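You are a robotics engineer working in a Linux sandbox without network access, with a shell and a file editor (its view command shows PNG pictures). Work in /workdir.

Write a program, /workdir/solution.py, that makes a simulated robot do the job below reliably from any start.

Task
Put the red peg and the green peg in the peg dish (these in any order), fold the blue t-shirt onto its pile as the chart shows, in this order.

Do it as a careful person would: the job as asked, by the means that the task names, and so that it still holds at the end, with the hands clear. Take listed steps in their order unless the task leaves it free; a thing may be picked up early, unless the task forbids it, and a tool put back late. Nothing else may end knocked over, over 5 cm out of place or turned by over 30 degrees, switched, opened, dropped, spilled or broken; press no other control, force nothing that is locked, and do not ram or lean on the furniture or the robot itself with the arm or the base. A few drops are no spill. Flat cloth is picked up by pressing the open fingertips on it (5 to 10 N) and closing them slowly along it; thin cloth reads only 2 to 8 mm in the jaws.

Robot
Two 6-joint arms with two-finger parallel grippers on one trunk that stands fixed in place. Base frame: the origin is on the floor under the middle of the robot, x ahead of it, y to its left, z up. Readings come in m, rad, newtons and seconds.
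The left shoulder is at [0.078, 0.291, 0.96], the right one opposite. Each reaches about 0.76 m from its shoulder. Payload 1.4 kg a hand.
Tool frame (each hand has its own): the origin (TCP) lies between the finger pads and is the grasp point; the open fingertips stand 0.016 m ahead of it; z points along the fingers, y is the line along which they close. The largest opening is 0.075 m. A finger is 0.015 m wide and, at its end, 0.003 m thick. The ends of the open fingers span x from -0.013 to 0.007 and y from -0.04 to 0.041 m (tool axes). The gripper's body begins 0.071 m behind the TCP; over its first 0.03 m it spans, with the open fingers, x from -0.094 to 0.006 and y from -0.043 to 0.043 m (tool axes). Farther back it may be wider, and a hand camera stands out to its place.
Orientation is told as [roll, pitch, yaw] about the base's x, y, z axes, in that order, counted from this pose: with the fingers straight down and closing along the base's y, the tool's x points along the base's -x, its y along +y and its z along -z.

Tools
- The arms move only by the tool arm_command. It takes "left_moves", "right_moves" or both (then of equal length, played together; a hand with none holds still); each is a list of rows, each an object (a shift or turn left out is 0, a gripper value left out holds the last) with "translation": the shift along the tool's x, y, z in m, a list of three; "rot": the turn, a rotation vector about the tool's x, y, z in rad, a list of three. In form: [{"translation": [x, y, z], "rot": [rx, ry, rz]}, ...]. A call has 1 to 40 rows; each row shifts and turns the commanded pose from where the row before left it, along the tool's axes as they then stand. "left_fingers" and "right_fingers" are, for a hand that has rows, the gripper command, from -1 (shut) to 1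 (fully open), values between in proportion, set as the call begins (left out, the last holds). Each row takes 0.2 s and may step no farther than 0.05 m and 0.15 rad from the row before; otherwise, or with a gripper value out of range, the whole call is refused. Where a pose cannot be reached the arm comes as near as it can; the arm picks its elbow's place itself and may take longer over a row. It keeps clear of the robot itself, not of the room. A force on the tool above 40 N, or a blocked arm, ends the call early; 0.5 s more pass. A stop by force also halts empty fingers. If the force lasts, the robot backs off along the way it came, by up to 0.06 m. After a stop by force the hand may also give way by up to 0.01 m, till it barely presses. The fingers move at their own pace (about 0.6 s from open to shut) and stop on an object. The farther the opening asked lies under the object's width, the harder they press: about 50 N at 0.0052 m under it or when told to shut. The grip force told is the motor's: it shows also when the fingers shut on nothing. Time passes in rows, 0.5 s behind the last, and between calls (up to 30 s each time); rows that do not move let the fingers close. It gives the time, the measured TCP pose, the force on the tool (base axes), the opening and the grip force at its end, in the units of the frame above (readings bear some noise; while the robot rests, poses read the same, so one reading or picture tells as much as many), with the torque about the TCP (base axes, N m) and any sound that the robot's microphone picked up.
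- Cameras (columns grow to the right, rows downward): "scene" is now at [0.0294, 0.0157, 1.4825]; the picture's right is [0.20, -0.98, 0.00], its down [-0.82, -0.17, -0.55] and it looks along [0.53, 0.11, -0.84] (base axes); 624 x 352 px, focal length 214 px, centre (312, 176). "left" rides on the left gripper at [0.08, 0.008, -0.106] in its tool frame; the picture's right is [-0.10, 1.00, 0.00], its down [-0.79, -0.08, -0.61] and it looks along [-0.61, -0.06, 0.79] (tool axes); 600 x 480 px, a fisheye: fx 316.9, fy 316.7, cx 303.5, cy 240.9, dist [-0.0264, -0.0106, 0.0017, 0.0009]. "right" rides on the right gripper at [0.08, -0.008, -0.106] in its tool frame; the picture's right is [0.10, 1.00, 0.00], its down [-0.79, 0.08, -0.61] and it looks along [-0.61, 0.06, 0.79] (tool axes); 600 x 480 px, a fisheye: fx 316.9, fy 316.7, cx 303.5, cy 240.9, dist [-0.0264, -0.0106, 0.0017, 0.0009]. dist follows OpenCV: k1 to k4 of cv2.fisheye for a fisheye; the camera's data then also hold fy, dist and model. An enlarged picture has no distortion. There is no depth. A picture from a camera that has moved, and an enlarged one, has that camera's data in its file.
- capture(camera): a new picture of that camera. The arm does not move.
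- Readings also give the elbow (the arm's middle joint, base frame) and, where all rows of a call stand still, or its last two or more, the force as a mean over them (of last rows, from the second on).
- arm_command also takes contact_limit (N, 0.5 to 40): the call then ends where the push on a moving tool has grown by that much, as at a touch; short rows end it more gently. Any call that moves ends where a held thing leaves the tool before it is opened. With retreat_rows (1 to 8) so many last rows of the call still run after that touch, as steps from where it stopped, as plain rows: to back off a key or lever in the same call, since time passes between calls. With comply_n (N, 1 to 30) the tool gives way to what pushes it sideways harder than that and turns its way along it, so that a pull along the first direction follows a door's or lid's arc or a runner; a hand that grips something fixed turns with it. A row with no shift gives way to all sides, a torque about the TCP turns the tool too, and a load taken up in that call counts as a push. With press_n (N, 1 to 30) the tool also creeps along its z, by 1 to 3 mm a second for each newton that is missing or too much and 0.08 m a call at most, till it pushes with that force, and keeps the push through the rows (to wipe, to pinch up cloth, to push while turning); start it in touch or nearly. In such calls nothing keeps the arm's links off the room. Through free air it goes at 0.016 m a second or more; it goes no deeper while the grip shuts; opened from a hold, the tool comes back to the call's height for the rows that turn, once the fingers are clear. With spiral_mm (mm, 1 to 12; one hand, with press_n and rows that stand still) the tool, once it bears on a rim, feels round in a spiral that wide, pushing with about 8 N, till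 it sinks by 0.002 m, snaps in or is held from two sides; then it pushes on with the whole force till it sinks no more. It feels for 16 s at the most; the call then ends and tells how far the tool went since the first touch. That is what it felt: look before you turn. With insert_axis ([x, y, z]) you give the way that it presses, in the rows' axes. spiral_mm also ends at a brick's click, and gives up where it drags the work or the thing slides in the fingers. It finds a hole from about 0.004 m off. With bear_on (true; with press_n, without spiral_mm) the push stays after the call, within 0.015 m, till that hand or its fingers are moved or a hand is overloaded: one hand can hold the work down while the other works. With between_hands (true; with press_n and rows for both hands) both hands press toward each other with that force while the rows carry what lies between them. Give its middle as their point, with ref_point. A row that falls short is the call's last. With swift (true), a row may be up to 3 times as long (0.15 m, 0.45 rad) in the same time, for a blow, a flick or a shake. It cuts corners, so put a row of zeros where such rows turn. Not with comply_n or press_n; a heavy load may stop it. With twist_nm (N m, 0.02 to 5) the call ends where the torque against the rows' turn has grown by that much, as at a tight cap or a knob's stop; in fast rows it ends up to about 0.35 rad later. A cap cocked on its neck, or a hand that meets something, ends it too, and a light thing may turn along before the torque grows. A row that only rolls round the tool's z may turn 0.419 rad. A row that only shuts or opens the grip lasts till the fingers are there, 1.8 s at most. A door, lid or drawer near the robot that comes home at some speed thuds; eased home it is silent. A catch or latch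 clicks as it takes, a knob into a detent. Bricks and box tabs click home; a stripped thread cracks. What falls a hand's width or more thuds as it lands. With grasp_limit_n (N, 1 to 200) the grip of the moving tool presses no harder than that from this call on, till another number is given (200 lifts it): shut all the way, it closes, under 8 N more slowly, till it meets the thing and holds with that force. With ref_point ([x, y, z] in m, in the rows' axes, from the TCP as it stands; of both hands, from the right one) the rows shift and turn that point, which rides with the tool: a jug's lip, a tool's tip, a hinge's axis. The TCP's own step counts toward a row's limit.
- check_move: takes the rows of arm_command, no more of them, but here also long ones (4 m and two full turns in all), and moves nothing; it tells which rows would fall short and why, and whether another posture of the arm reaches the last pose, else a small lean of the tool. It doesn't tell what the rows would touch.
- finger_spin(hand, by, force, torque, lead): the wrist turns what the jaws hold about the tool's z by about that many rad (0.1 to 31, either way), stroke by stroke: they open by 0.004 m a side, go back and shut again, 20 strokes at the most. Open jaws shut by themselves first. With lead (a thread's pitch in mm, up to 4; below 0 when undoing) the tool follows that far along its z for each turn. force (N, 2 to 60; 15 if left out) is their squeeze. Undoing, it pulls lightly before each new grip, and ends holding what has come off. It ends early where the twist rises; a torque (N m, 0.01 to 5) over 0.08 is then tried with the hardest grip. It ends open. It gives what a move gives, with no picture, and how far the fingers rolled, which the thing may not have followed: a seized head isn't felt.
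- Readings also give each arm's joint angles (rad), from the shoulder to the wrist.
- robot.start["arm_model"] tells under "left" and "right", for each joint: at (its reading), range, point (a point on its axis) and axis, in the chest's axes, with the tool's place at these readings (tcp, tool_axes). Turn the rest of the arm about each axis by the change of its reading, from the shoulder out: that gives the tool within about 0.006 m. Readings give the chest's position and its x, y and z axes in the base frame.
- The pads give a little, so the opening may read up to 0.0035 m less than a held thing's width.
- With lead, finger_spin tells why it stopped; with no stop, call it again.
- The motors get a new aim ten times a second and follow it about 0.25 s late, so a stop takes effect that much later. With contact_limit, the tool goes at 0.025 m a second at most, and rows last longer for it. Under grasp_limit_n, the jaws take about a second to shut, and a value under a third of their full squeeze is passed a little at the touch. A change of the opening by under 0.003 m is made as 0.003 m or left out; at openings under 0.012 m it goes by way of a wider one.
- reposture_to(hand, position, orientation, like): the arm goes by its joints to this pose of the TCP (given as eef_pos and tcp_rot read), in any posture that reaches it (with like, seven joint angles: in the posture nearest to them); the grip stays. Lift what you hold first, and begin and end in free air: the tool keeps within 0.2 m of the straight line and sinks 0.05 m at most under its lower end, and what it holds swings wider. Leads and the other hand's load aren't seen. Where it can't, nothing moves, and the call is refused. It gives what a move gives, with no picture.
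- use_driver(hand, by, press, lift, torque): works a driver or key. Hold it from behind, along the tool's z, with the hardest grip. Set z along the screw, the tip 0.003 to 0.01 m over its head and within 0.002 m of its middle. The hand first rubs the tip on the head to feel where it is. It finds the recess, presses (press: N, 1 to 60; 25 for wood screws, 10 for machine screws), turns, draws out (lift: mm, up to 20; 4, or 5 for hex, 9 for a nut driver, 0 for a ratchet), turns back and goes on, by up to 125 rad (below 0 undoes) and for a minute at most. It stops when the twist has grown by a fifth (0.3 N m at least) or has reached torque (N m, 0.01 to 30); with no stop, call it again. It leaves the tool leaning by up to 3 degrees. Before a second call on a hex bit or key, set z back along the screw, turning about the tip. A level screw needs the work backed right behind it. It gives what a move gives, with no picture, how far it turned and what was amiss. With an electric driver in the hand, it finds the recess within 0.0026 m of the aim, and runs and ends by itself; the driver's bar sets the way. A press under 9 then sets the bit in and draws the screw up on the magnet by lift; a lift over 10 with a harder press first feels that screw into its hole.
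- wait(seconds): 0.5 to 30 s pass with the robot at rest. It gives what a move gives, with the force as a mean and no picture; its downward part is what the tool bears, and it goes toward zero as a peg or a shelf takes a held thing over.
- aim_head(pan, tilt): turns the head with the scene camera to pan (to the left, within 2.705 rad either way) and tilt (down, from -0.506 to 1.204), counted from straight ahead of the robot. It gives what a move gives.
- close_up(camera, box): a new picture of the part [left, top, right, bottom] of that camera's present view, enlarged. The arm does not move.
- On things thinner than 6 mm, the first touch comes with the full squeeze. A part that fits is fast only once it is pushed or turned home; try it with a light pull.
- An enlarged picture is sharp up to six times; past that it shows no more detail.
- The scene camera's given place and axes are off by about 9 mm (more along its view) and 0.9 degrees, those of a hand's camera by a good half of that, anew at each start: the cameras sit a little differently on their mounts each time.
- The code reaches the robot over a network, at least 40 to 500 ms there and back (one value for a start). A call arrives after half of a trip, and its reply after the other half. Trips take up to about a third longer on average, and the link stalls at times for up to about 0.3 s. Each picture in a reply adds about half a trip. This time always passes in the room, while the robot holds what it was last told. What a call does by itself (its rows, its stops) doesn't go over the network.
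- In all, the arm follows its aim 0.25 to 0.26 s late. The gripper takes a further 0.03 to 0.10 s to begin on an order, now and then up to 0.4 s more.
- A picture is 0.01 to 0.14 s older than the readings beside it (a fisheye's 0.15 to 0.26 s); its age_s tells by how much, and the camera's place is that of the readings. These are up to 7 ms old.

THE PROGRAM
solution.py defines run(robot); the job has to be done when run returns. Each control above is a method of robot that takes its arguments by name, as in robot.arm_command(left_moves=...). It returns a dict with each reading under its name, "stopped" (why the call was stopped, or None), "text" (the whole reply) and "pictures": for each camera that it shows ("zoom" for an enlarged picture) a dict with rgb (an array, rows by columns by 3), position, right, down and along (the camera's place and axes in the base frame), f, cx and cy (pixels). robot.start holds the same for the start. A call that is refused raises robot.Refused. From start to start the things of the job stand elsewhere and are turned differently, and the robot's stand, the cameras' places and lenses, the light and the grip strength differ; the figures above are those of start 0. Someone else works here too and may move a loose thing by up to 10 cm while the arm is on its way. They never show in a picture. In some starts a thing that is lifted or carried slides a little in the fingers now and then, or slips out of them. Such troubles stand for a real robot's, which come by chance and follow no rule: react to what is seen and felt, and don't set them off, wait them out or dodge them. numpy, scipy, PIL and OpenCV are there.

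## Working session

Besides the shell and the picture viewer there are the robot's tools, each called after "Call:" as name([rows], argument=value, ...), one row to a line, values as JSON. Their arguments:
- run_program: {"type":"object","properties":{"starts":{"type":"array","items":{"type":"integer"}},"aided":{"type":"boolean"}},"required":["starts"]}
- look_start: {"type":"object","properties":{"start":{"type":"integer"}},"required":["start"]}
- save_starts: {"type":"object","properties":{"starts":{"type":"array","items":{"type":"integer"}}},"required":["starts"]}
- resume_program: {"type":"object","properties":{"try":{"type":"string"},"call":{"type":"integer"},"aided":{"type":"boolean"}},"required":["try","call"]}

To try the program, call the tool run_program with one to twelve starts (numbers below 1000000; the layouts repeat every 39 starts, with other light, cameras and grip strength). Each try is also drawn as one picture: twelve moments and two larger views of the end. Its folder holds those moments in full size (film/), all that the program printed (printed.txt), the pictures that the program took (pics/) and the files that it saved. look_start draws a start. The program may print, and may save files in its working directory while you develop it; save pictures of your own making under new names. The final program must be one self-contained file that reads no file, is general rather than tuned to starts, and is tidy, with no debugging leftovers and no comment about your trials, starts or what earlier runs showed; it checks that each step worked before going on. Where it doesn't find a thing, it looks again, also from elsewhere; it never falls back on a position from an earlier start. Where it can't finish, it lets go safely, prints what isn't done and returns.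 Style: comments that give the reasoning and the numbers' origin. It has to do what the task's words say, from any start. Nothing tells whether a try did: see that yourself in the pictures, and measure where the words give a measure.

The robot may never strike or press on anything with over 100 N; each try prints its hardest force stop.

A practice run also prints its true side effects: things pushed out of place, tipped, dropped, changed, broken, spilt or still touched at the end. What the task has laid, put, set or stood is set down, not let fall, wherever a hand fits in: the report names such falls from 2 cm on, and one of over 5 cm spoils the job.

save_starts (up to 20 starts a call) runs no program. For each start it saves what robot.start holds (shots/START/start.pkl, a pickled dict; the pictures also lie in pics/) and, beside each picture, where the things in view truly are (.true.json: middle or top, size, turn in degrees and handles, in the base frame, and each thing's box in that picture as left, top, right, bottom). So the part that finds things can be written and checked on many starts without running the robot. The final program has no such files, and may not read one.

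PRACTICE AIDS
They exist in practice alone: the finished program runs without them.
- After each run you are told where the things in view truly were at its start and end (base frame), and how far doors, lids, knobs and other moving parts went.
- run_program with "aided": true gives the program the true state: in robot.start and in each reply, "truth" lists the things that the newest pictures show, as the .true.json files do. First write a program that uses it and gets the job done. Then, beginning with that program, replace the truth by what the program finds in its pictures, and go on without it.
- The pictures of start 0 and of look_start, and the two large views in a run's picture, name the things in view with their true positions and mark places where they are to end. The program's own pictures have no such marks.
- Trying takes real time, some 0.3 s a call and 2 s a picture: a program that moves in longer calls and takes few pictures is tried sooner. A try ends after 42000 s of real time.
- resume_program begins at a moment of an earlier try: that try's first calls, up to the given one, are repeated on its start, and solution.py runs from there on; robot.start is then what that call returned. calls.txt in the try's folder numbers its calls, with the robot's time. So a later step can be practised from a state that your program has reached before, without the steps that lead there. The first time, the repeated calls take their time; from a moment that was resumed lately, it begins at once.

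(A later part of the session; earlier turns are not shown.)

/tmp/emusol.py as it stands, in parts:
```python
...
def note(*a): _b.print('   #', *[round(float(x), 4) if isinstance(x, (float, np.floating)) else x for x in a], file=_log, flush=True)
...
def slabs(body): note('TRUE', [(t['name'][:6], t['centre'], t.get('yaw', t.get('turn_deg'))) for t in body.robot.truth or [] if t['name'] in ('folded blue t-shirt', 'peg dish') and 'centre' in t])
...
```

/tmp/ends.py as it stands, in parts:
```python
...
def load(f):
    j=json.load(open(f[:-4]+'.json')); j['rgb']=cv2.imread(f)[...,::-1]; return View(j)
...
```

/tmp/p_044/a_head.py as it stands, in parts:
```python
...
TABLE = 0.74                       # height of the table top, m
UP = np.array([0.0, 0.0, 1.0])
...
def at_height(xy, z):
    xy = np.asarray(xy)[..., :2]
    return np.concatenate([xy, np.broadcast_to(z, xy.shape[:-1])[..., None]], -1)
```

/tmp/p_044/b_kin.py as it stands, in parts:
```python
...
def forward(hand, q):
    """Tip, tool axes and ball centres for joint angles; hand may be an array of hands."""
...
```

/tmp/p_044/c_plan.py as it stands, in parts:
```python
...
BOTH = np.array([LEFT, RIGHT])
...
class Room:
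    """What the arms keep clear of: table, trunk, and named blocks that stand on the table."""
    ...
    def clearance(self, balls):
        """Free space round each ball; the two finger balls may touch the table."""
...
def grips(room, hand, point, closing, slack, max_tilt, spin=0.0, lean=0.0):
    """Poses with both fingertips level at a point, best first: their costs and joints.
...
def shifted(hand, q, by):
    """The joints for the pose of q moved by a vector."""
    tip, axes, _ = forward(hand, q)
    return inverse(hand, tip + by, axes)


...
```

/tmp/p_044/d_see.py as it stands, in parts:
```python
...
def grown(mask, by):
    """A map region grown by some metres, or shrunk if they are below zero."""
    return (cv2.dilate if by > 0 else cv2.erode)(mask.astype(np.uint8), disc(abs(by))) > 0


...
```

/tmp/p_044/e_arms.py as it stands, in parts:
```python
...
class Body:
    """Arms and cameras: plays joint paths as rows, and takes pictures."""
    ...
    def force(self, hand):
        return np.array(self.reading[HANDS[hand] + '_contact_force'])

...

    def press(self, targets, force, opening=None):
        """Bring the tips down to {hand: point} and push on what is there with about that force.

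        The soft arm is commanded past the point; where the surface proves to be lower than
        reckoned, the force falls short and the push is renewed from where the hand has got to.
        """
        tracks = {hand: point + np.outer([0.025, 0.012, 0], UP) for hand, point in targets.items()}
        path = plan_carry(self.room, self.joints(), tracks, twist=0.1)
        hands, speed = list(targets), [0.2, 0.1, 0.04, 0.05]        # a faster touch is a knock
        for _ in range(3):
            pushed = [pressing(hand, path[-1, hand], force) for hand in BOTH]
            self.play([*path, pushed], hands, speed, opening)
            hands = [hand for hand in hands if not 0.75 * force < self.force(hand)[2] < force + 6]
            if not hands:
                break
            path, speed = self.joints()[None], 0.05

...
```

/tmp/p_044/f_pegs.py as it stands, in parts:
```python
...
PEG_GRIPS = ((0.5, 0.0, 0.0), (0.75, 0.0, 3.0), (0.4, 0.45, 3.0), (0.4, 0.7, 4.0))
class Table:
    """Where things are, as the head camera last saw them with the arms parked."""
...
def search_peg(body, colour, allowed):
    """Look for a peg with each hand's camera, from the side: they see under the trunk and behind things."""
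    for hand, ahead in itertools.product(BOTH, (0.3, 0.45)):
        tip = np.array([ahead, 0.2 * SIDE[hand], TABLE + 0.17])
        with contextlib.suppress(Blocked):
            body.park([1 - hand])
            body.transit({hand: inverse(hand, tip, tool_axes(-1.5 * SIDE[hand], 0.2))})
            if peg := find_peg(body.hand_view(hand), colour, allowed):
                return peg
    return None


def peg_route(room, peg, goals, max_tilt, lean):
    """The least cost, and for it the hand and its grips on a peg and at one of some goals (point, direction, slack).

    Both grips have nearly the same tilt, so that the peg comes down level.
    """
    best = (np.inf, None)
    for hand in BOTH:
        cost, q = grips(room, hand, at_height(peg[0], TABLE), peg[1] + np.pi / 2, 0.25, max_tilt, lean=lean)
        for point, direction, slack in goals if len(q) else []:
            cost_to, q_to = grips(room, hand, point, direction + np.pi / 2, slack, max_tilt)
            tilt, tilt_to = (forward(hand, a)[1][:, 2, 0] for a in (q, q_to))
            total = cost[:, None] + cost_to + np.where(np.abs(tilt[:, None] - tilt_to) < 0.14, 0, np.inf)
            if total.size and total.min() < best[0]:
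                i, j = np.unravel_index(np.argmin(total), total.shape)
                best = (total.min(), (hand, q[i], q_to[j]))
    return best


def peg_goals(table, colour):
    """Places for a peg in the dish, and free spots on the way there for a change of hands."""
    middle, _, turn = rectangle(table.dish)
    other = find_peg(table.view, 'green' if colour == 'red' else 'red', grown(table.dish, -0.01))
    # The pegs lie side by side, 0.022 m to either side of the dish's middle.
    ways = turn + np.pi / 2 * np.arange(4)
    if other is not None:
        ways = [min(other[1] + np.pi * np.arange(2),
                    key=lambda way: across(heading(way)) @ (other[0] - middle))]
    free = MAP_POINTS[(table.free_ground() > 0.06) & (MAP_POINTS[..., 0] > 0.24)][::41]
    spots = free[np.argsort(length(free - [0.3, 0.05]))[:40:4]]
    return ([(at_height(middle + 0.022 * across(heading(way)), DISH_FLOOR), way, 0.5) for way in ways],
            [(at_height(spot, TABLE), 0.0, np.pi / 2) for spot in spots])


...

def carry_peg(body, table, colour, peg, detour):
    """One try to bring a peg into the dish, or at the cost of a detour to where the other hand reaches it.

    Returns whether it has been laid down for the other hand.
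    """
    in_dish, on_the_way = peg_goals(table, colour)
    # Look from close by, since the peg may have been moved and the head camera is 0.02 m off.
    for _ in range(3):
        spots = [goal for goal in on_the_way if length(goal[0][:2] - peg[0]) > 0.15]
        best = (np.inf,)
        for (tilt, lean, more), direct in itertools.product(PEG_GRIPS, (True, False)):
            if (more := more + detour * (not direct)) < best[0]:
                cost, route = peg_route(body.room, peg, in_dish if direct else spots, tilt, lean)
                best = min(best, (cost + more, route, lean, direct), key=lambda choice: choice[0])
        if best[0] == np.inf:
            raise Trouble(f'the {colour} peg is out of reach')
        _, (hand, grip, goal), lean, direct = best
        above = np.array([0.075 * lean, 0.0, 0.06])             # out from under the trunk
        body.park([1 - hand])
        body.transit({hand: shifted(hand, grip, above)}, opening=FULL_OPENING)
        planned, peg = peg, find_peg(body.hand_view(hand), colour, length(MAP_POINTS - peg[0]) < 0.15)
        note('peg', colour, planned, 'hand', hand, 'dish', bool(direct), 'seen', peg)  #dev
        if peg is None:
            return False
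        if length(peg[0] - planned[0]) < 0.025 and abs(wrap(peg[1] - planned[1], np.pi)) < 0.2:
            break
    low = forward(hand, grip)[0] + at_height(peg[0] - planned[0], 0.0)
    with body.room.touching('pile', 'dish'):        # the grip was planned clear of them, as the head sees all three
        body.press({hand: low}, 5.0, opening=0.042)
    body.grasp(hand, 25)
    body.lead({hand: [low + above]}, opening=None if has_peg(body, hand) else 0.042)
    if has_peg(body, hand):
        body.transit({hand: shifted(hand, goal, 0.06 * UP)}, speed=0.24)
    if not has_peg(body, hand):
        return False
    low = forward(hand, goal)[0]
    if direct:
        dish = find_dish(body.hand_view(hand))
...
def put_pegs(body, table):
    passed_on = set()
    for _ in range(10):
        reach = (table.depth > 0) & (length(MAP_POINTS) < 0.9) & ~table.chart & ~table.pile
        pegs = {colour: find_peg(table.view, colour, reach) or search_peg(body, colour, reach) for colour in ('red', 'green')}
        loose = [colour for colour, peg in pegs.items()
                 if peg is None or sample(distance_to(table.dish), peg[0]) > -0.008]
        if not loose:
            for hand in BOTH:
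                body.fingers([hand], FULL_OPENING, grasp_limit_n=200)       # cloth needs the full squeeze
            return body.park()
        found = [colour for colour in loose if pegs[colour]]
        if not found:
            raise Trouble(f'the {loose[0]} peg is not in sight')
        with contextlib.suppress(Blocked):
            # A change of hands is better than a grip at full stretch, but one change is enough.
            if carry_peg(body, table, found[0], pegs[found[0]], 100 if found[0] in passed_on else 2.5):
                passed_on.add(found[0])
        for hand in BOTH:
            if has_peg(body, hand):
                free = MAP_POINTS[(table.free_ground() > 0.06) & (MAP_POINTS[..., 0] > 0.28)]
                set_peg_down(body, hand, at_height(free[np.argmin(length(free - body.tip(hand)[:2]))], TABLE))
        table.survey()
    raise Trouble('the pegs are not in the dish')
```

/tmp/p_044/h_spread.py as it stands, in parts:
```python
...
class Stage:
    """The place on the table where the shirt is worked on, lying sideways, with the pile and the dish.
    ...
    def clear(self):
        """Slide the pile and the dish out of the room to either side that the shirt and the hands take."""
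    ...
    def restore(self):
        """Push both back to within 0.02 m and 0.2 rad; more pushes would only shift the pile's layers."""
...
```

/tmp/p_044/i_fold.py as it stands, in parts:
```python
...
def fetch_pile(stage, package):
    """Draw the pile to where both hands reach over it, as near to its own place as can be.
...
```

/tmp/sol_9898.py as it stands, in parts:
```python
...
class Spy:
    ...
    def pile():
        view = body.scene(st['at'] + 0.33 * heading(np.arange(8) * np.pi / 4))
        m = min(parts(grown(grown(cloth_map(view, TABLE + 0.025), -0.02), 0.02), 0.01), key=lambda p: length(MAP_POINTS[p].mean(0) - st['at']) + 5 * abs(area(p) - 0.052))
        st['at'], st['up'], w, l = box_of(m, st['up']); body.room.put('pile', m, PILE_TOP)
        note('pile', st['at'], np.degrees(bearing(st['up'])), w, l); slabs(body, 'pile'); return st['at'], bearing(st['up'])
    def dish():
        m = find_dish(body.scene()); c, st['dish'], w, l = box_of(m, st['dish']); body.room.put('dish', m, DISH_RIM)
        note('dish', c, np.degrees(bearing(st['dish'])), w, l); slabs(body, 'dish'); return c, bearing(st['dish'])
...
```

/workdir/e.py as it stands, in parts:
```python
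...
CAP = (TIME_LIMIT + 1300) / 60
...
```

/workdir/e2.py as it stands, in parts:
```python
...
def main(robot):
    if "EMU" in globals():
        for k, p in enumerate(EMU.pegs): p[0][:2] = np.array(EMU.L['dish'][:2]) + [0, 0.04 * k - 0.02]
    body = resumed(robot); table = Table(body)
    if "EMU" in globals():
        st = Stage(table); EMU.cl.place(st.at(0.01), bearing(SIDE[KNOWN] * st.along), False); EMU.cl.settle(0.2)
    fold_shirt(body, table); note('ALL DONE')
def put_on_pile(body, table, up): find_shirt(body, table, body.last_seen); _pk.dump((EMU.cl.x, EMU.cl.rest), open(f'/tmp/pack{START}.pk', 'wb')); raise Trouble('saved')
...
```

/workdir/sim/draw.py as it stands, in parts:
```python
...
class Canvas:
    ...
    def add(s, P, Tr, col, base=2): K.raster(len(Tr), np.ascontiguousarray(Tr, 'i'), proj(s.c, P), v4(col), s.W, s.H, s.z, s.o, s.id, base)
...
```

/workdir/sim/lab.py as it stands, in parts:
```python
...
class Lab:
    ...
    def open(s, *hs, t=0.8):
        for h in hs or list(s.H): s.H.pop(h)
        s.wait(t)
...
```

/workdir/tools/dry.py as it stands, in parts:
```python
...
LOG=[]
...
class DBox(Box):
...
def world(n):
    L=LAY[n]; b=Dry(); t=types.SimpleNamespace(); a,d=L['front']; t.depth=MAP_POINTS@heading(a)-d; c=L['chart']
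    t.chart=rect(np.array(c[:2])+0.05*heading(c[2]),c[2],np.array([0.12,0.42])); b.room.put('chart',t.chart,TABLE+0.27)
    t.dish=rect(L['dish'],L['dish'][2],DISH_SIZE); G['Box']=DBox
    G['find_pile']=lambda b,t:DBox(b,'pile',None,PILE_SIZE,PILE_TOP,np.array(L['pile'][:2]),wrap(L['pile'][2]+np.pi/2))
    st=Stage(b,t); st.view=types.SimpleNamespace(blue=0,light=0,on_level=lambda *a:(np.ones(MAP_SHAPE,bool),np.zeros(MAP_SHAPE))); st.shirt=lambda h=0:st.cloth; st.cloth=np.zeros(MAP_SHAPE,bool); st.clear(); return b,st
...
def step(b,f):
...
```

```bash
cd /workdir; python - <<'EOF'
import pickle,numpy as np
L=pickle.load(open('sim/layouts.pkl','rb'))
for n in range(39):
    l=L[n]; print(n,'heap',np.round(l['heap'][:2],2),'pile',np.round(l['pile'][:2],2),round(np.degrees(l['pile'][2])+90),'dish',np.round(l['dish'][:2],2),'front',np.round(l['front'],2),'pegs',[np.round(p[:2],2).tolist() for p in l['pegs']])
EOF
cat > /tmp/d16.py <<'EOF'
import sys; sys.path.insert(0,'/workdir/tools')
from dry import *
RealBox=DBox.__mro__[1]
for n in (16,3,17,36,20,30):
    DBox.push=RealBox.push; LOG.clear()
    b,st=world(n); print(n,'home',st.dish.home,'clear',st.dish.middle,np.degrees(st.dish.angle),[(a[1][0],a[3],float(round(a[7],2)),int(a[9])) for a in LOG if a[0]=='push'])
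    print('   ',step(b,st.restore)[-40:],[(a[1][0],a[3],float(round(a[7],2)),int(a[9]),a[11].round(2)) for a in LOG if a[0]=='push' and a[1]=='dish'], st.dish.middle-st.dish.home[0])
EOF
python /tmp/d16.py
```

```text
0 heap [ 0.59 -0.12] pile [ 0.6  -0.37] 2 dish [0.53 0.28] front [0.01 0.38] pegs [[0.53, 0.14], [0.42, -0.25]]
1 heap [0.6  0.18] pile [ 0.52 -0.21] -4 dish [0.45 0.46] front [0.01 0.34] pegs [[0.43, 0.05], [0.48, -0.06]]
2 heap [0.46 0.1 ] pile [ 0.46 -0.34] 4 dish [0.48 0.43] front [0.   0.24] pegs [[0.32, 0.28], [0.46, -0.07]]
3 heap [ 0.42 -0.11] pile [ 0.37 -0.47] -3 dish [0.28 0.13] front [0.   0.19] pegs [[0.39, 0.23], [0.33, -0.28]]
4 heap [ 0.47 -0.05] pile [ 0.54 -0.37] -11 dish [0.45 0.4 ] front [0.01 0.28] pegs [[0.38, 0.19], [0.35, -0.41]]
5 heap [0.44 0.11] pile [ 0.47 -0.34] 19 dish [0.48 0.43] front [-0.01  0.22] pegs [[0.3, 0.34], [0.29, -0.02]]
6 heap [0.54 0.01] pile [ 0.64 -0.37] 12 dish [0.37 0.46] front [0.  0.3] pegs [[0.4, 0.27], [0.35, -0.42]]
7 heap [ 0.57 -0.11] pile [ 0.56 -0.38] -6 dish [0.46 0.35] front [-0.01  0.33] pegs [[0.39, 0.12], [0.39, -0.27]]
8 heap [0.45 0.16] pile [ 0.42 -0.22] 13 dish [0.25 0.53] front [-0.01  0.18] pegs [[0.35, 0.37], [0.22, -0.26]]
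9 heap [0.49 0.11] pile [ 0.46 -0.29] -27 dish [0.38 0.35] front [0.   0.21] pegs [[0.29, 0.55], [0.32, -0.02]]
10 heap [0.49 0.16] pile [ 0.56 -0.24] 24 dish [0.34 0.44] front [-0.01  0.26] pegs [[0.51, 0.58], [0.41, -0.0]]
11 heap [0.46 0.09] pile [ 0.41 -0.15] 17 dish [0.36 0.47] front [0.03 0.21] pegs [[0.34, 0.32], [0.24, -0.2]]
12 heap [0.4  0.12] pile [ 0.41 -0.12] 7 dish [0.3  0.39] front [0.  0.1] pegs [[0.22, 0.18], [0.24, -0.19]]
13 heap [0.49 0.04] pile [ 0.43 -0.19] 1 dish [0.37 0.49] front [0.   0.23] pegs [[0.46, 0.3], [0.32, -0.41]]
14 heap [0.44 0.17] pile [ 0.36 -0.25] -12 dish [0.36 0.56] front [0.02 0.2 ] pegs [[0.27, 0.34], [0.42, 0.03]]
15 heap [ 0.39 -0.05] pile [ 0.46 -0.39] 2 dish [0.48 0.33] front [-0.02  0.25] pegs [[0.4, 0.25], [0.39, -0.21]]
16 heap [ 0.43 -0.19] pile [ 0.45 -0.55] 0 dish [0.4  0.11] front [0.01 0.22] pegs [[0.33, 0.29], [0.38, -0.3]]
17 heap [ 0.44 -0.1 ] pile [ 0.56 -0.49] -15 dish [0.48 0.23] front [-0.01  0.23] pegs [[0.33, 0.05], [0.45, -0.28]]
18 heap [0.41 0.11] pile [ 0.42 -0.14] 17 dish [0.38 0.53] front [0.  0.1] pegs [[0.21, 0.46], [0.21, -0.06]]
19 heap [0.46 0.  ] pile [ 0.48 -0.41] -30 dish [0.48 0.33] front [-0.01  0.24] pegs [[0.4, 0.2], [0.37, -0.21]]
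20 heap [ 0.46 -0.08] pile [ 0.52 -0.41] -1 dish [0.36 0.33] front [0.   0.24] pegs [[0.34, 0.18], [0.37, -0.4]]
21 heap [0.36 0.13] pile [ 0.46 -0.1 ] -2 dish [0.34 0.39] front [0.  0.1] pegs [[0.44, 0.58], [0.26, -0.07]]
22 heap [ 0.42 -0.19] pile [ 0.11 -0.41] -51 dish [0.61 0.2 ] front [-0.78  0.15] pegs [[0.39, 0.1], [0.25, -0.19]]
23 heap [ 0.46 -0.23] pile [ 0.24 -0.45] -29 dish [0.68 0.11] front [-0.78  0.24] pegs [[0.62, 0.01], [0.24, -0.21]]
24 heap [0.56 0.17] pile [ 0.56 -0.23] -18 dish [0.53 0.53] front [0.01 0.29] pegs [[0.48, 0.42], [0.37, 0.12]]
25 heap [0.44 0.13] pile [ 0.48 -0.33] 7 dish [0.43 0.43] front [0.  0.2] pegs [[0.3, 0.4], [0.25, -0.03]]
26 heap [0.52 0.06] pile [ 0.46 -0.25] 13 dish [0.42 0.39] front [0.   0.27] pegs [[0.33, 0.22], [0.36, 0.07]]
27 heap [0.46 0.03] pile [ 0.51 -0.27] -21 dish [0.48 0.38] front [0.   0.24] pegs [[0.29, 0.2], [0.31, -0.29]]
28 heap [0.51 0.06] pile [ 0.65 -0.37] 9 dish [0.53 0.38] front [0.   0.29] pegs [[0.35, 0.29], [0.36, -0.23]]
29 heap [ 0.51 -0.35] pile [ 0.17 -0.65] -50 dish [0.64 0.02] front [-0.78  0.34] pegs [[0.5, -0.11], [0.23, -0.39]]
30 heap [ 0.51 -0.04] pile [ 0.53 -0.4 ] 0 dish [0.42 0.26] front [-0.02  0.28] pegs [[0.36, 0.03], [0.39, -0.15]]
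31 heap [0.56 0.15] pile [ 0.51 -0.25] -22 dish [0.41 0.55] front [0.   0.29] pegs [[0.36, 0.33], [0.49, -0.01]]
32 heap [ 0.4  -0.02] pile [ 0.43 -0.35] 2 dish [0.38 0.38] front [0.  0.1] pegs [[0.21, 0.19], [0.19, 0.04]]
33 heap [ 0.36 -0.34] pile [ 0.16 -0.51] -53 dish [ 0.49 -0.06] front [-0.79  0.22] pegs [[0.38, 0.03], [0.22, -0.23]]
34 heap [0.55 0.2 ] pile [ 0.57 -0.1 ] -14 dish [0.52 0.5 ] front [-0.02  0.28] pegs [[0.37, 0.3], [0.36, 0.01]]
35 heap [0.49 0.08] pile [ 0.56 -0.34] 31 dish [0.53 0.43] front [-0.01  0.28] pegs [[0.4, 0.51], [0.5, -0.12]]
36 heap [ 0.41 -0.16] pile [ 0.39 -0.52] -25 dish [0.48 0.23] front [-0.01  0.22] pegs [[0.43, 0.12], [0.32, -0.31]]
37 heap [0.45 0.  ] pile [ 0.41 -0.38] -12 dish [0.43 0.38] front [0.   0.19] pegs [[0.28, 0.22], [0.35, -0.15]]
38 heap [ 0.43 -0.06] pile [ 0.45 -0.42] 2 dish [0.43 0.28] front [0.   0.19] pegs [[0.25, -0.09], [0.37, -0.26]]
16 home (array([0.403, 0.107]), np.float64(2.6571147157193495)) clear [0.479 0.388] 177.4131708270456 [('d', 3, 0.22, 18), ('d', 3, 0.07, 6)]
    . . . . . . . . gap  min 266 [] [('d', 1, 0.22, -18, array([0.43, 0.17])), ('d', 1, 0.06, 0, array([0.41, 0.12]))] [0.01  0.015]
3 home (array([0.279, 0.13 ]), np.float64(1.6951513605722504)) clear [0.323 0.42 ] 90.20152956035392 [('d', 0, 0.17, -28), ('d', 0, 0.13, 21)]
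    . . . . . . . . gap  min 251 [] [('d', 2, 0.17, -14, array([0.3 , 0.25])), ('d', 2, 0.13, 10, array([0.28, 0.13]))] [ 0.005 -0.001]
17 home (array([0.48 , 0.231]), np.float64(1.5707963267948966)) clear [0.48  0.358] 90.0 [('d', 0, 0.13, 0)]
    . . . . gap  min 377 [] [('d', 2, 0.13, 0, array([0.48, 0.23]))] [0. 0.]
36 home (array([0.48 , 0.231]), np.float64(1.5707963267948966)) clear [0.48  0.358] 90.0 [('d', 0, 0.13, 0)]
    . . . . gap  min 377 [] [('d', 2, 0.13, 0, array([0.48, 0.23]))] [0. 0.]
20 home (array([0.357, 0.332]), np.float64(2.2142976054664243)) clear [0.333 0.366] 123.2643681481828 [('d', 0, 0.04, -3)]
    . . . . gap  min 411 [] [('d', 2, 0.02, 0, array([0.35, 0.35]))] [-0.011  0.014]
30 home (array([0.415, 0.263]), np.float64(1.4157996855620123)) clear [0.422 0.336] 87.3834513135585 [('d', 0, 0.07, 6)]
    . . . . gap  min 362 [] [('d', 2, 0.06, 0, array([0.42, 0.28]))] [0.005 0.017]
```

```bash
cd /workdir; cat > /tmp/pg.py <<'EOF'
import sys; sys.path.insert(0,'/workdir/tools'); import prog, numpy as np
G=globals(); prog.use(G,'h'); G['note']=lambda *a:None
room=Room()
for peg in [(np.array([0.186,0.04]),np.radians(55)),(np.array([0.185,0.034]),np.radians(69)),(np.array([0.2,0.04]),np.radians(55)),(np.array([0.18,-0.2]),np.radians(90)),(np.array([0.18,-0.2]),np.radians(0))]:
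  print(peg)
  for tilt,lean,more in PEG_GRIPS:
    for hand in BOTH:
        c,q=grips(room,hand,at_height(peg[0],TABLE),peg[1]+np.pi/2,0.25,tilt,lean=lean)
        if len(c):
            t,a,b=forward(hand,q[0]); f=room.clearance(b); up=np.array([0.075*lean,0,0.06])
            fr=[round(1000*room.clearance(forward(hand,shifted(hand,q[0],s*up))[2])[2:].min()) for s in (0,0.25,0.5,0.75,1)]
            print('  ',tilt,lean,'LR'[hand],round(c[0],2),'z',a[:,2].round(2),'x',a[:,0].round(2),'y',a[:,1].round(2),'ball',2+f[2:].argmin(),fr,'q',q[0].round(2))
EOF
python /tmp/pg.py; grep -E "# peg|!!|press fault" keep/040_start149/log.txt | head -14 | cut -c1-260;  grep -E "# peg|!!|press fault" keep/042_start207/log.txt | head -22 | cut -c1-230; python - <<'EOF'
import cv2,numpy as np
d='/workdir/keep/043_start266/pics/'
cv2.imwrite('/workdir/view/b.png',cv2.resize(np.hstack([cv2.imread(d+f'{n}_left.png') for n in ('028','030','033','049')]),None,fx=0.66,fy=0.66))
EOF
```

```text
(array([0.186, 0.04 ]), np.float64(0.9599310885968813))
   0.4 0.45 L 0.58 z [-0.52 -0.18 -0.83] x [-0.36 -0.84  0.4 ] y [-0.77  0.51  0.37] ball 13 [17, 25, 34, 44, 54] q [0.68 0.69 2.1  0.69 1.09 1.67]
   0.4 0.45 R 0.64 z [-0.49 -0.12 -0.86] x [-0.37 -0.87  0.33] y [-0.79  0.48  0.38] ball 13 [12, 21, 29, 39, 52] q [ 1.05  1.15  1.09  1.28  1.2  -0.12]
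   0.4 0.7 L 0.25 z [-0.62  0.06 -0.79] x [-0.44 -0.86  0.28] y [-0.66  0.51  0.55] ball 13 [22, 35, 48, 62, 76] q [0.74 0.85 1.8  1.05 1.19 1.64]
   0.4 0.7 R 0.12 z [-0.62  0.06 -0.79] x [-0.44 -0.86  0.28] y [-0.66  0.51  0.55] ball 13 [22, 35, 48, 62, 76] q [ 0.96  1.11  1.23  1.18  1.   -0.16]
(array([0.185, 0.034]), np.float64(1.2042771838760873))
   0.4 0.45 L 0.48 z [-0.5  -0.19 -0.85] x [-0.25 -0.9   0.35] y [-0.83  0.39  0.4 ] ball 5 [20, 27, 36, 41, 49] q [0.7  0.65 2.15 0.64 1.08 1.84]
   0.4 0.45 R 0.34 z [-0.45 -0.07 -0.89] x [-0.26 -0.94  0.2 ] y [-0.85  0.32  0.41] ball 5 [14, 22, 31, 38, 46] q [ 1.06  1.03  1.28  1.13  1.2  -0.26]
   0.4 0.7 L 0.15 z [-0.67 -0.13 -0.73] x [ 0.16  0.94 -0.31] y [ 0.72 -0.32 -0.61] ball 7 [24, 35, 44, 56, 69] q [ 0.87  0.83  1.71  1.03  0.93 -1.13]
   0.4 0.7 R 0.02 z [-0.62  0.06 -0.78] x [-0.32 -0.93  0.18] y [-0.71  0.36  0.6 ] ball 2 [25, 40, 54, 65, 78] q [ 0.96  1.08  1.27  1.17  0.99 -0.33]
(array([0.2 , 0.04]), np.float64(0.9599310885968813))
   0.4 0.45 L 0.26 z [-0.5  -0.12 -0.86] x [-0.42 -0.83  0.36] y [-0.76  0.54  0.36] ball 2 [23, 31, 40, 50, 62] q [0.68 0.71 2.01 0.77 1.15 1.63]
   0.4 0.45 R 0.22 z [-0.46 -0.06 -0.88] x [-0.4  -0.87  0.27] y [-0.79  0.48  0.38] ball 13 [20, 29, 37, 47, 58] q [ 1.01  1.1   1.16  1.2   1.2  -0.13]
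   0.4 0.7 L 0.13 z [-0.67 -0.06 -0.74] x [ 0.37  0.84 -0.4 ] y [ 0.64 -0.54 -0.54] ball 7 [25, 38, 51, 65, 79] q [ 0.86  0.85  1.66  1.12  0.99 -1.41]
   0.4 0.7 R 0.08 z [-0.58  0.11 -0.81] x [-0.52 -0.81  0.26] y [-0.63  0.57  0.53] ball 2 [24, 38, 51, 64, 79] q [ 0.92  1.06  1.29  1.1   1.01 -0.08]
(array([ 0.18, -0.2 ]), np.float64(1.5707963267948966))
   0.4 0.45 L 2.43 z [-0.46 -0.4  -0.79] x [-0.03  0.9  -0.44] y [ 0.89 -0.18 -0.43] ball 9 [7, 15, 20, 28, 36] q [ 1.16  1.12  1.05  0.75  0.95 -0.43]
   0.4 0.45 R 1.41 z [-0.48 -0.27 -0.84] x [-0.09 -0.93  0.35] y [-0.87  0.25  0.42] ball 5 [10, 17, 26, 31, 39] q [ 0.73  0.69  2.12  0.89  1.45 -0.69]
   0.4 0.7 L 1.11 z [-0.59 -0.4  -0.7 ] x [-0.26  0.91 -0.31] y [ 0.76 -0.   -0.64] ball 9 [25, 36, 44, 42, 50] q [ 1.1   1.27  0.82  0.92  0.78 -0.27]
   0.4 0.7 R 0.06 z [-0.64  0.   -0.76] x [-0. -1. -0.] y [-0.76  0.    0.64] ball 3 [28, 36, 42, 53, 66] q [ 0.55  0.68  2.14  0.95  1.23 -1.14]
(array([ 0.18, -0.2 ]), np.float64(0.0))
   # peg red (array([0.208, 0.228]), np.float64(2.276297698534451)) hand 0 dish True seen (array([0.207, 0.212]), np.float64(2.268085494907303))
   # press fault 0.0015
   # press fault 0.0032
   # peg green (array([0.191, 0.066]), np.float64(1.174650581270833)) hand 0 dish True seen (array([0.177, 0.044]), np.float64(0.9214561192582061))
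   # peg green (array([0.177, 0.044]), np.float64(0.9214561192582061)) hand 0 dish True seen (array([0.178, 0.045]), np.float64(0.9127531433798542))
   # press fault 0.0029
      !! left hand out of reach, approached as far as the arm can: row 1 (row 1: the arm would meet the robot's body; short by 0.02 m and 0.017 rad)
   # peg green (array([0.19 , 0.066]), np.float64(1.1635655675803962)) hand 0 dish True seen (array([0.177, 0.044]), np.float64(0.9092770256746425))
   # peg green (array([0.177, 0.044]), np.float64(0.9092770256746425)) hand 0 dish True seen (array([0.177, 0.045]), np.float64(0.9048178516709843))
   # press fault 0.0033
      !! left hand out of reach, approached as far as the arm can: row 1 (row 1: the arm would meet the robot's body; short by 0.02 m and 0.017 rad)
   # peg green (array([0.191, 0.066]), np.float64(1.1782319601488414)) hand 0 dish True seen (array([0.177, 0.044]), np.float64(0.9097409271679273))
   # peg green (array([0.177, 0.044]), np.float64(0.9097409271679273)) hand 0 dish True seen (array([0.178, 0.044]), np.float64(0.910005249571556))
   # press fault 0.003
   # peg red (array([0.222, 0.167]), np.float64(3.0150684702122597)) hand 0 dish False seen (array([0.21 , 0.173]), np.float64(3.0506548440101025))
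   # press fault 0.0026
   # press fault 0.0019
   # peg red (array([0.28 , 0.018]), np.float64(-3.131598205493914)) hand 0 dish True seen (array([0.277, 0.028]), np.float64(3.115566531341827))
   # press fault 0.0013
   # press fault 0.0041
   # peg green (array([ 0.247, -0.194]), np.float64(1.9473120862783777)) hand 0 dish True seen (array([ 0.249, -0.179]), np.float64(1.9045131024042603))
   # press fault 0.0015
      !! stopped in row 12 (left hand): the force on the tool passed its limit at 40 N (the readings are from after the stop); the commanded pose is now the measured one
   # peg green (array([ 0.198, -0.198]), np.float64(1.7039907386807407)) hand 0 dish True seen (array([ 0.182, -0.197]), np.float64(1.7859575912608558))
   # press fault 0.0049
      !! left hand out of reach, approached as far as the arm can: row 1 (row 1: the arm would meet the robot's body; short by 0.005 m and 0.017 rad)
      !! stopped in row 11 (left hand): the arm was blocked (arm near the robot's body); the commanded pose is now the measured one
      !! left hand out of reach, approached as far as the arm can: row 3 (row 3: the arm would meet the robot's body; short by 0.022 m and 0.14 rad)
      !! left hand out of reach, approached as far as the arm can: row 4 (row 4: the arm would meet the robot's body; short by 0.025 m and 0.192 rad)
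      !! left hand out of reach, approached as far as the arm can: row 6 (row 6: the arm would meet the robot's body; short by 0.031 m and 0.052 rad)
      !! left hand out of reach, approached as far as the arm can: row 3 (row 3: the arm would meet the robot's body; short by 0.031 m and 0.175 rad)
      !! left hand out of reach, approached as far as the arm can: row 4 (row 4: the arm would meet the robot's body; short by 0.024 m and 0.14 rad)
      !! left hand out of reach, approached as far as the arm can: row 6 (row 6: the arm would meet the robot's body; short by 0.061 m and 0.087 rad)
      !! left hand out of reach, approached as far as the arm can: row 2 (row 2: the arm would meet the robot's body; short by 0.024 m and 0.122 rad)
      !! left hand out of reach, approached as far as the arm can: row 2 (row 2: the arm would meet the robot's body; short by 0.033 m and 0.14 rad)
   # peg green (array([ 0.161, -0.188]), np.float64(1.9350005787824005)) hand 1 dish False seen (array([ 0.172, -0.203]), np.float64(1.9480912938251351))
```

View /workdir/view/b.png

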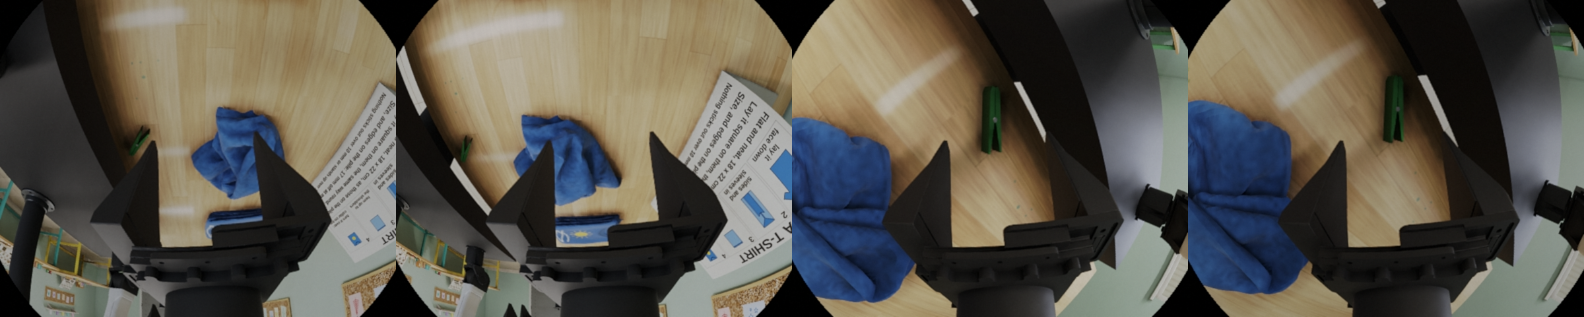

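```bash
cd /workdir; python - <<'EOF'
import sys; sys.path.insert(0,'/tmp'); from sub import sub
F,E,A='p/f_pegs.py','p/e_arms.py','p/a_head.py'
s=open(F).read(); a=s.index("def peg_route"); b=s.index("def peg_goals")
s=s[:a]+'''def peg_route(room, hand, peg, goals, max_tilt, lean):
    """The least cost, and for it a hand's grips on a peg and at one of some goals (point, direction, slack).

    Both grips have nearly the same tilt, so that the peg comes down level.
    """
    best = (np.inf, None)
    cost, q = grips(room, hand, at_height(peg[0], TABLE), peg[1] + np.pi / 2, 0.25, max_tilt, lean=lean)
    for point, direction, slack in goals if len(q) else []:
        cost_to, q_to = grips(room, hand, point, direction + np.pi / 2, slack, max_tilt)
        tilt, tilt_to = (forward(hand, a)[1][:, 2, 0] for a in (q, q_to))
        total = cost[:, None] + cost_to + np.where(np.abs(tilt[:, None] - tilt_to) < 0.14, 0, np.inf)
        if total.size and total.min() < best[0]:
            i, j = np.unravel_index(np.argmin(total), total.shape)
            best = (total.min(), (q[i], q_to[j]))
    return best


'''+s[b:]; open(F,'w').write(s)
sub(F,"def carry_peg(body, table, colour, peg, detour):","def carry_peg(body, table, colour, peg, detour, tried):")
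sub(F,"    Returns whether it has been laid down for the other hand.\n","    A way of gripping costs the more, the more often it is in the list tried. Returns whether\n    the peg has been laid down for the other hand.\n")
sub(F,"""        for (tilt, lean, more), direct in itertools.product(PEG_GRIPS, (True, False)):
            if (more := more + detour * (not direct)) < best[0]:
                cost, route = peg_route(body.room, peg, in_dish if direct else spots, tilt, lean)
                best = min(best, (cost + more, route, lean, direct), key=lambda choice: choice[0])
""","""        for (tilt, lean, more), direct, hand in itertools.product(PEG_GRIPS, (True, False), BOTH):
            more += detour * (not direct) + 1.2 * tried.count((hand, tilt, lean))
            if more < best[0]:
                cost, route = peg_route(body.room, hand, peg, in_dish if direct else spots, tilt, lean)
                best = min(best, (cost + more, route, direct, hand, tilt, lean), key=lambda choice: choice[0])
""")
sub(F,"        _, (hand, grip, goal), lean, direct = best\n","        _, (grip, goal), direct, hand, tilt, lean = best\n")
sub(F,"'seen', peg)  #dev","'seen', peg, tilt, lean)  #dev")
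sub(F,"""        body.press({hand: low}, 5.0, opening=0.042)
""","""        body.press({hand: low}, 5.0, 0.042, above / above[2])
""")
sub(F,"""    low = forward(hand, grip)[0] + at_height(peg[0] - planned[0], 0.0)
""","""    tried.append((hand, tilt, lean))
    low = forward(hand, grip)[0] + at_height(peg[0] - planned[0], 0.0)
""")
sub(F,"    passed_on = set()\n","    passed_on, tried = set(), {'red': [], 'green': []}\n")
sub(F,"""        with contextlib.suppress(Blocked):
            # A change of hands is better than a grip at full stretch, but one change is enough.
            if carry_peg(body, table, found[0], pegs[found[0]], 100 if found[0] in passed_on else 2.5):
                passed_on.add(found[0])
""","""        colour = found[0]
        with contextlib.suppress(Blocked):
            # A change of hands is better than a grip at full stretch, but one change is enough.
            if carry_peg(body, table, colour, pegs[colour], 8.0 if colour in passed_on else 2.5, tried[colour]):
                passed_on.add(colour)
""")
sub(E,'''    def press(self, targets, force, opening=None):
        """Bring the tips down to {hand: point} and push on what is there with about that force.
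''','''    def press(self, targets, force, opening=None, side=UP):
        """Bring the tips to {hand: point}, from above or another side, and push down with about that force.
''')
sub(E,"np.outer([0.025, 0.012, 0], UP) for hand, point in targets","np.outer([0.025, 0.012, 0], side) for hand, point in targets")
EOF
cat > e_push.py <<'EOF'
PEEK = False; CAP = 14
def look(*a): pass
def main(robot):
    body = Body(robot); table = Table(body)
    if START % 39 in (32, 12, 18):
        put_pegs(body, table); return note('PEGS DONE')
    stage = Stage(body, table); slabs(body)
    fetch_pile(stage, grown(table.shirt, 0.04) if START % 39 != 34 else table.shirt); slabs(body)
    stage.pile.beside = grown(table.shirt, 0.01); stage.restore(); slabs(body); note('ALL DONE', stage.pile.middle - stage.pile.home[0])
_dev = run
def run(robot):
    _dev(robot); raise SystemError('experiment only')
EOF
./build.sh e_push.py; python - <<'EOF'
print([39*8+n for n in (1,2,9,10,24,28,31,34,35,32,12)], 39*9+32)
EOF
mkdir -p /tmp/emu; OMP_NUM_THREADS=1 timeout 100 python sim/emu.py 32 2>&1 | tail -2; grep -E "# peg|DONE|Error|Trouble" /tmp/emu/32/log.txt | cut -c1-200
```

```text
[313, 314, 321, 322, 336, 340, 343, 346, 347, 344, 324] 383
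                 ^^^^^^^^^^^^^^^^^^^^^^^^^^^^^^^^^^^^
SystemError: experiment only
   # peg red (array([0.213, 0.189]), np.float64(2.2088289618491252)) hand 0 dish True seen (array([0.214, 0.194]), np.float64(2.302313741802898)) 0.4 0.45
   # peg green (array([0.197, 0.04 ]), np.float64(1.2885852802962228)) hand 0 dish True seen (array([0.202, 0.036]), np.float64(1.2131218123466656)) 0.4 0.45
   # peg green (array([0.197, 0.04 ]), np.float64(1.285039842704656)) hand 0 dish True seen (array([0.198, 0.035]), np.float64(1.1427715597379855)) 0.4 0.7
   # peg green (array([0.197, 0.04 ]), np.float64(1.2885852802962228)) hand 0 dish True seen (array([0.202, 0.036]), np.float64(1.2008463695477114)) 0.4 0.45
   # peg green (array([0.197, 0.04 ]), np.float64(1.286140322020846)) hand 0 dish True seen (array([0.198, 0.035]), np.float64(1.1423632017328211)) 0.4 0.7
   # peg green (array([0.197, 0.04 ]), np.float64(1.2885852802962228)) hand 0 dish True seen (array([0.202, 0.036]), np.float64(1.2030329621720788)) 0.4 0.45
   # peg green (array([0.197, 0.039]), np.float64(1.295714640442478)) hand 0 dish True seen (array([0.198, 0.035]), np.float64(1.1403006348481672)) 0.4 0.7
   # peg green (array([0.197, 0.04 ]), np.float64(1.2843796365791627)) hand 0 dish True seen (array([0.202, 0.036]), np.float64(1.2066990945745053)) 0.4 0.45
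   # peg green (array([0.197, 0.04 ]), np.float64(1.2937080520787447)) hand 0 dish True seen (array([0.198, 0.035]), np.float64(1.1440470089021944)) 0.4 0.7
   # peg green (array([0.197, 0.04 ]), np.float64(1.2858325003672932)) hand 0 dish True seen (array([0.202, 0.036]), np.float64(1.2079438102822075)) 0.4 0.45
    put_pegs(body, table); return note('PEGS DONE')
    raise Trouble('the pegs are not in the dish')
Trouble: the pegs are not in the dish
```

```bash
cd /workdir; ls; cat build.sh tidy.sh; cat e_push.py; ls runs | tail; wc -l p/*
```

```text
build.sh
e.py
e1.py
e2.py
e3.py
e4.py
e5.py
e_log.py
e_push.py
emu.sh
keep
log.txt
old
p
pics
rep.sh
runs
shots
sim
solution.py
src
start0
tidy.sh
tools
view
#!/bin/bash
# development build: parts + dev aids + experiment
cd /workdir; cat p/[a-y]_*.py tools/dev.py ${1:-e.py} > solution.py
#!/bin/bash
cd /workdir; cat p/[a-y]_*.py | grep -v '#dev$' | python -c "import sys; print(sys.stdin.read().rstrip())" > ${1:-solution.py}
PEEK = False; CAP = 14
def look(*a): pass
def main(robot):
    body = Body(robot); table = Table(body)
    if START % 39 in (32, 12, 18):
        put_pegs(body, table); return note('PEGS DONE')
    stage = Stage(body, table); slabs(body)
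    fetch_pile(stage, grown(table.shirt, 0.04) if START % 39 != 34 else table.shirt); slabs(body)
    stage.pile.beside = grown(table.shirt, 0.01); stage.restore(); slabs(body); note('ALL DONE', stage.pile.middle - stage.pile.home[0])
_dev = run
def run(robot):
    _dev(robot); raise SystemError('experiment only')
044_start270005
044_start308036
044_start41261
044_start511282
044_start637069
044_start649520
044_start75517
044_start813325
044_start850668
044_start912780
    62 p/a_head.py
   102 p/b_kin.py
   199 p/c_plan.py
   230 p/d_see.py
   211 p/e_arms.py
   179 p/f_pegs.py
   232 p/f_push.py
   178 p/g_cloth.py
   376 p/h_spread.py
   224 p/i_fold.py
    24 p/j_run.py
  2017 total
```

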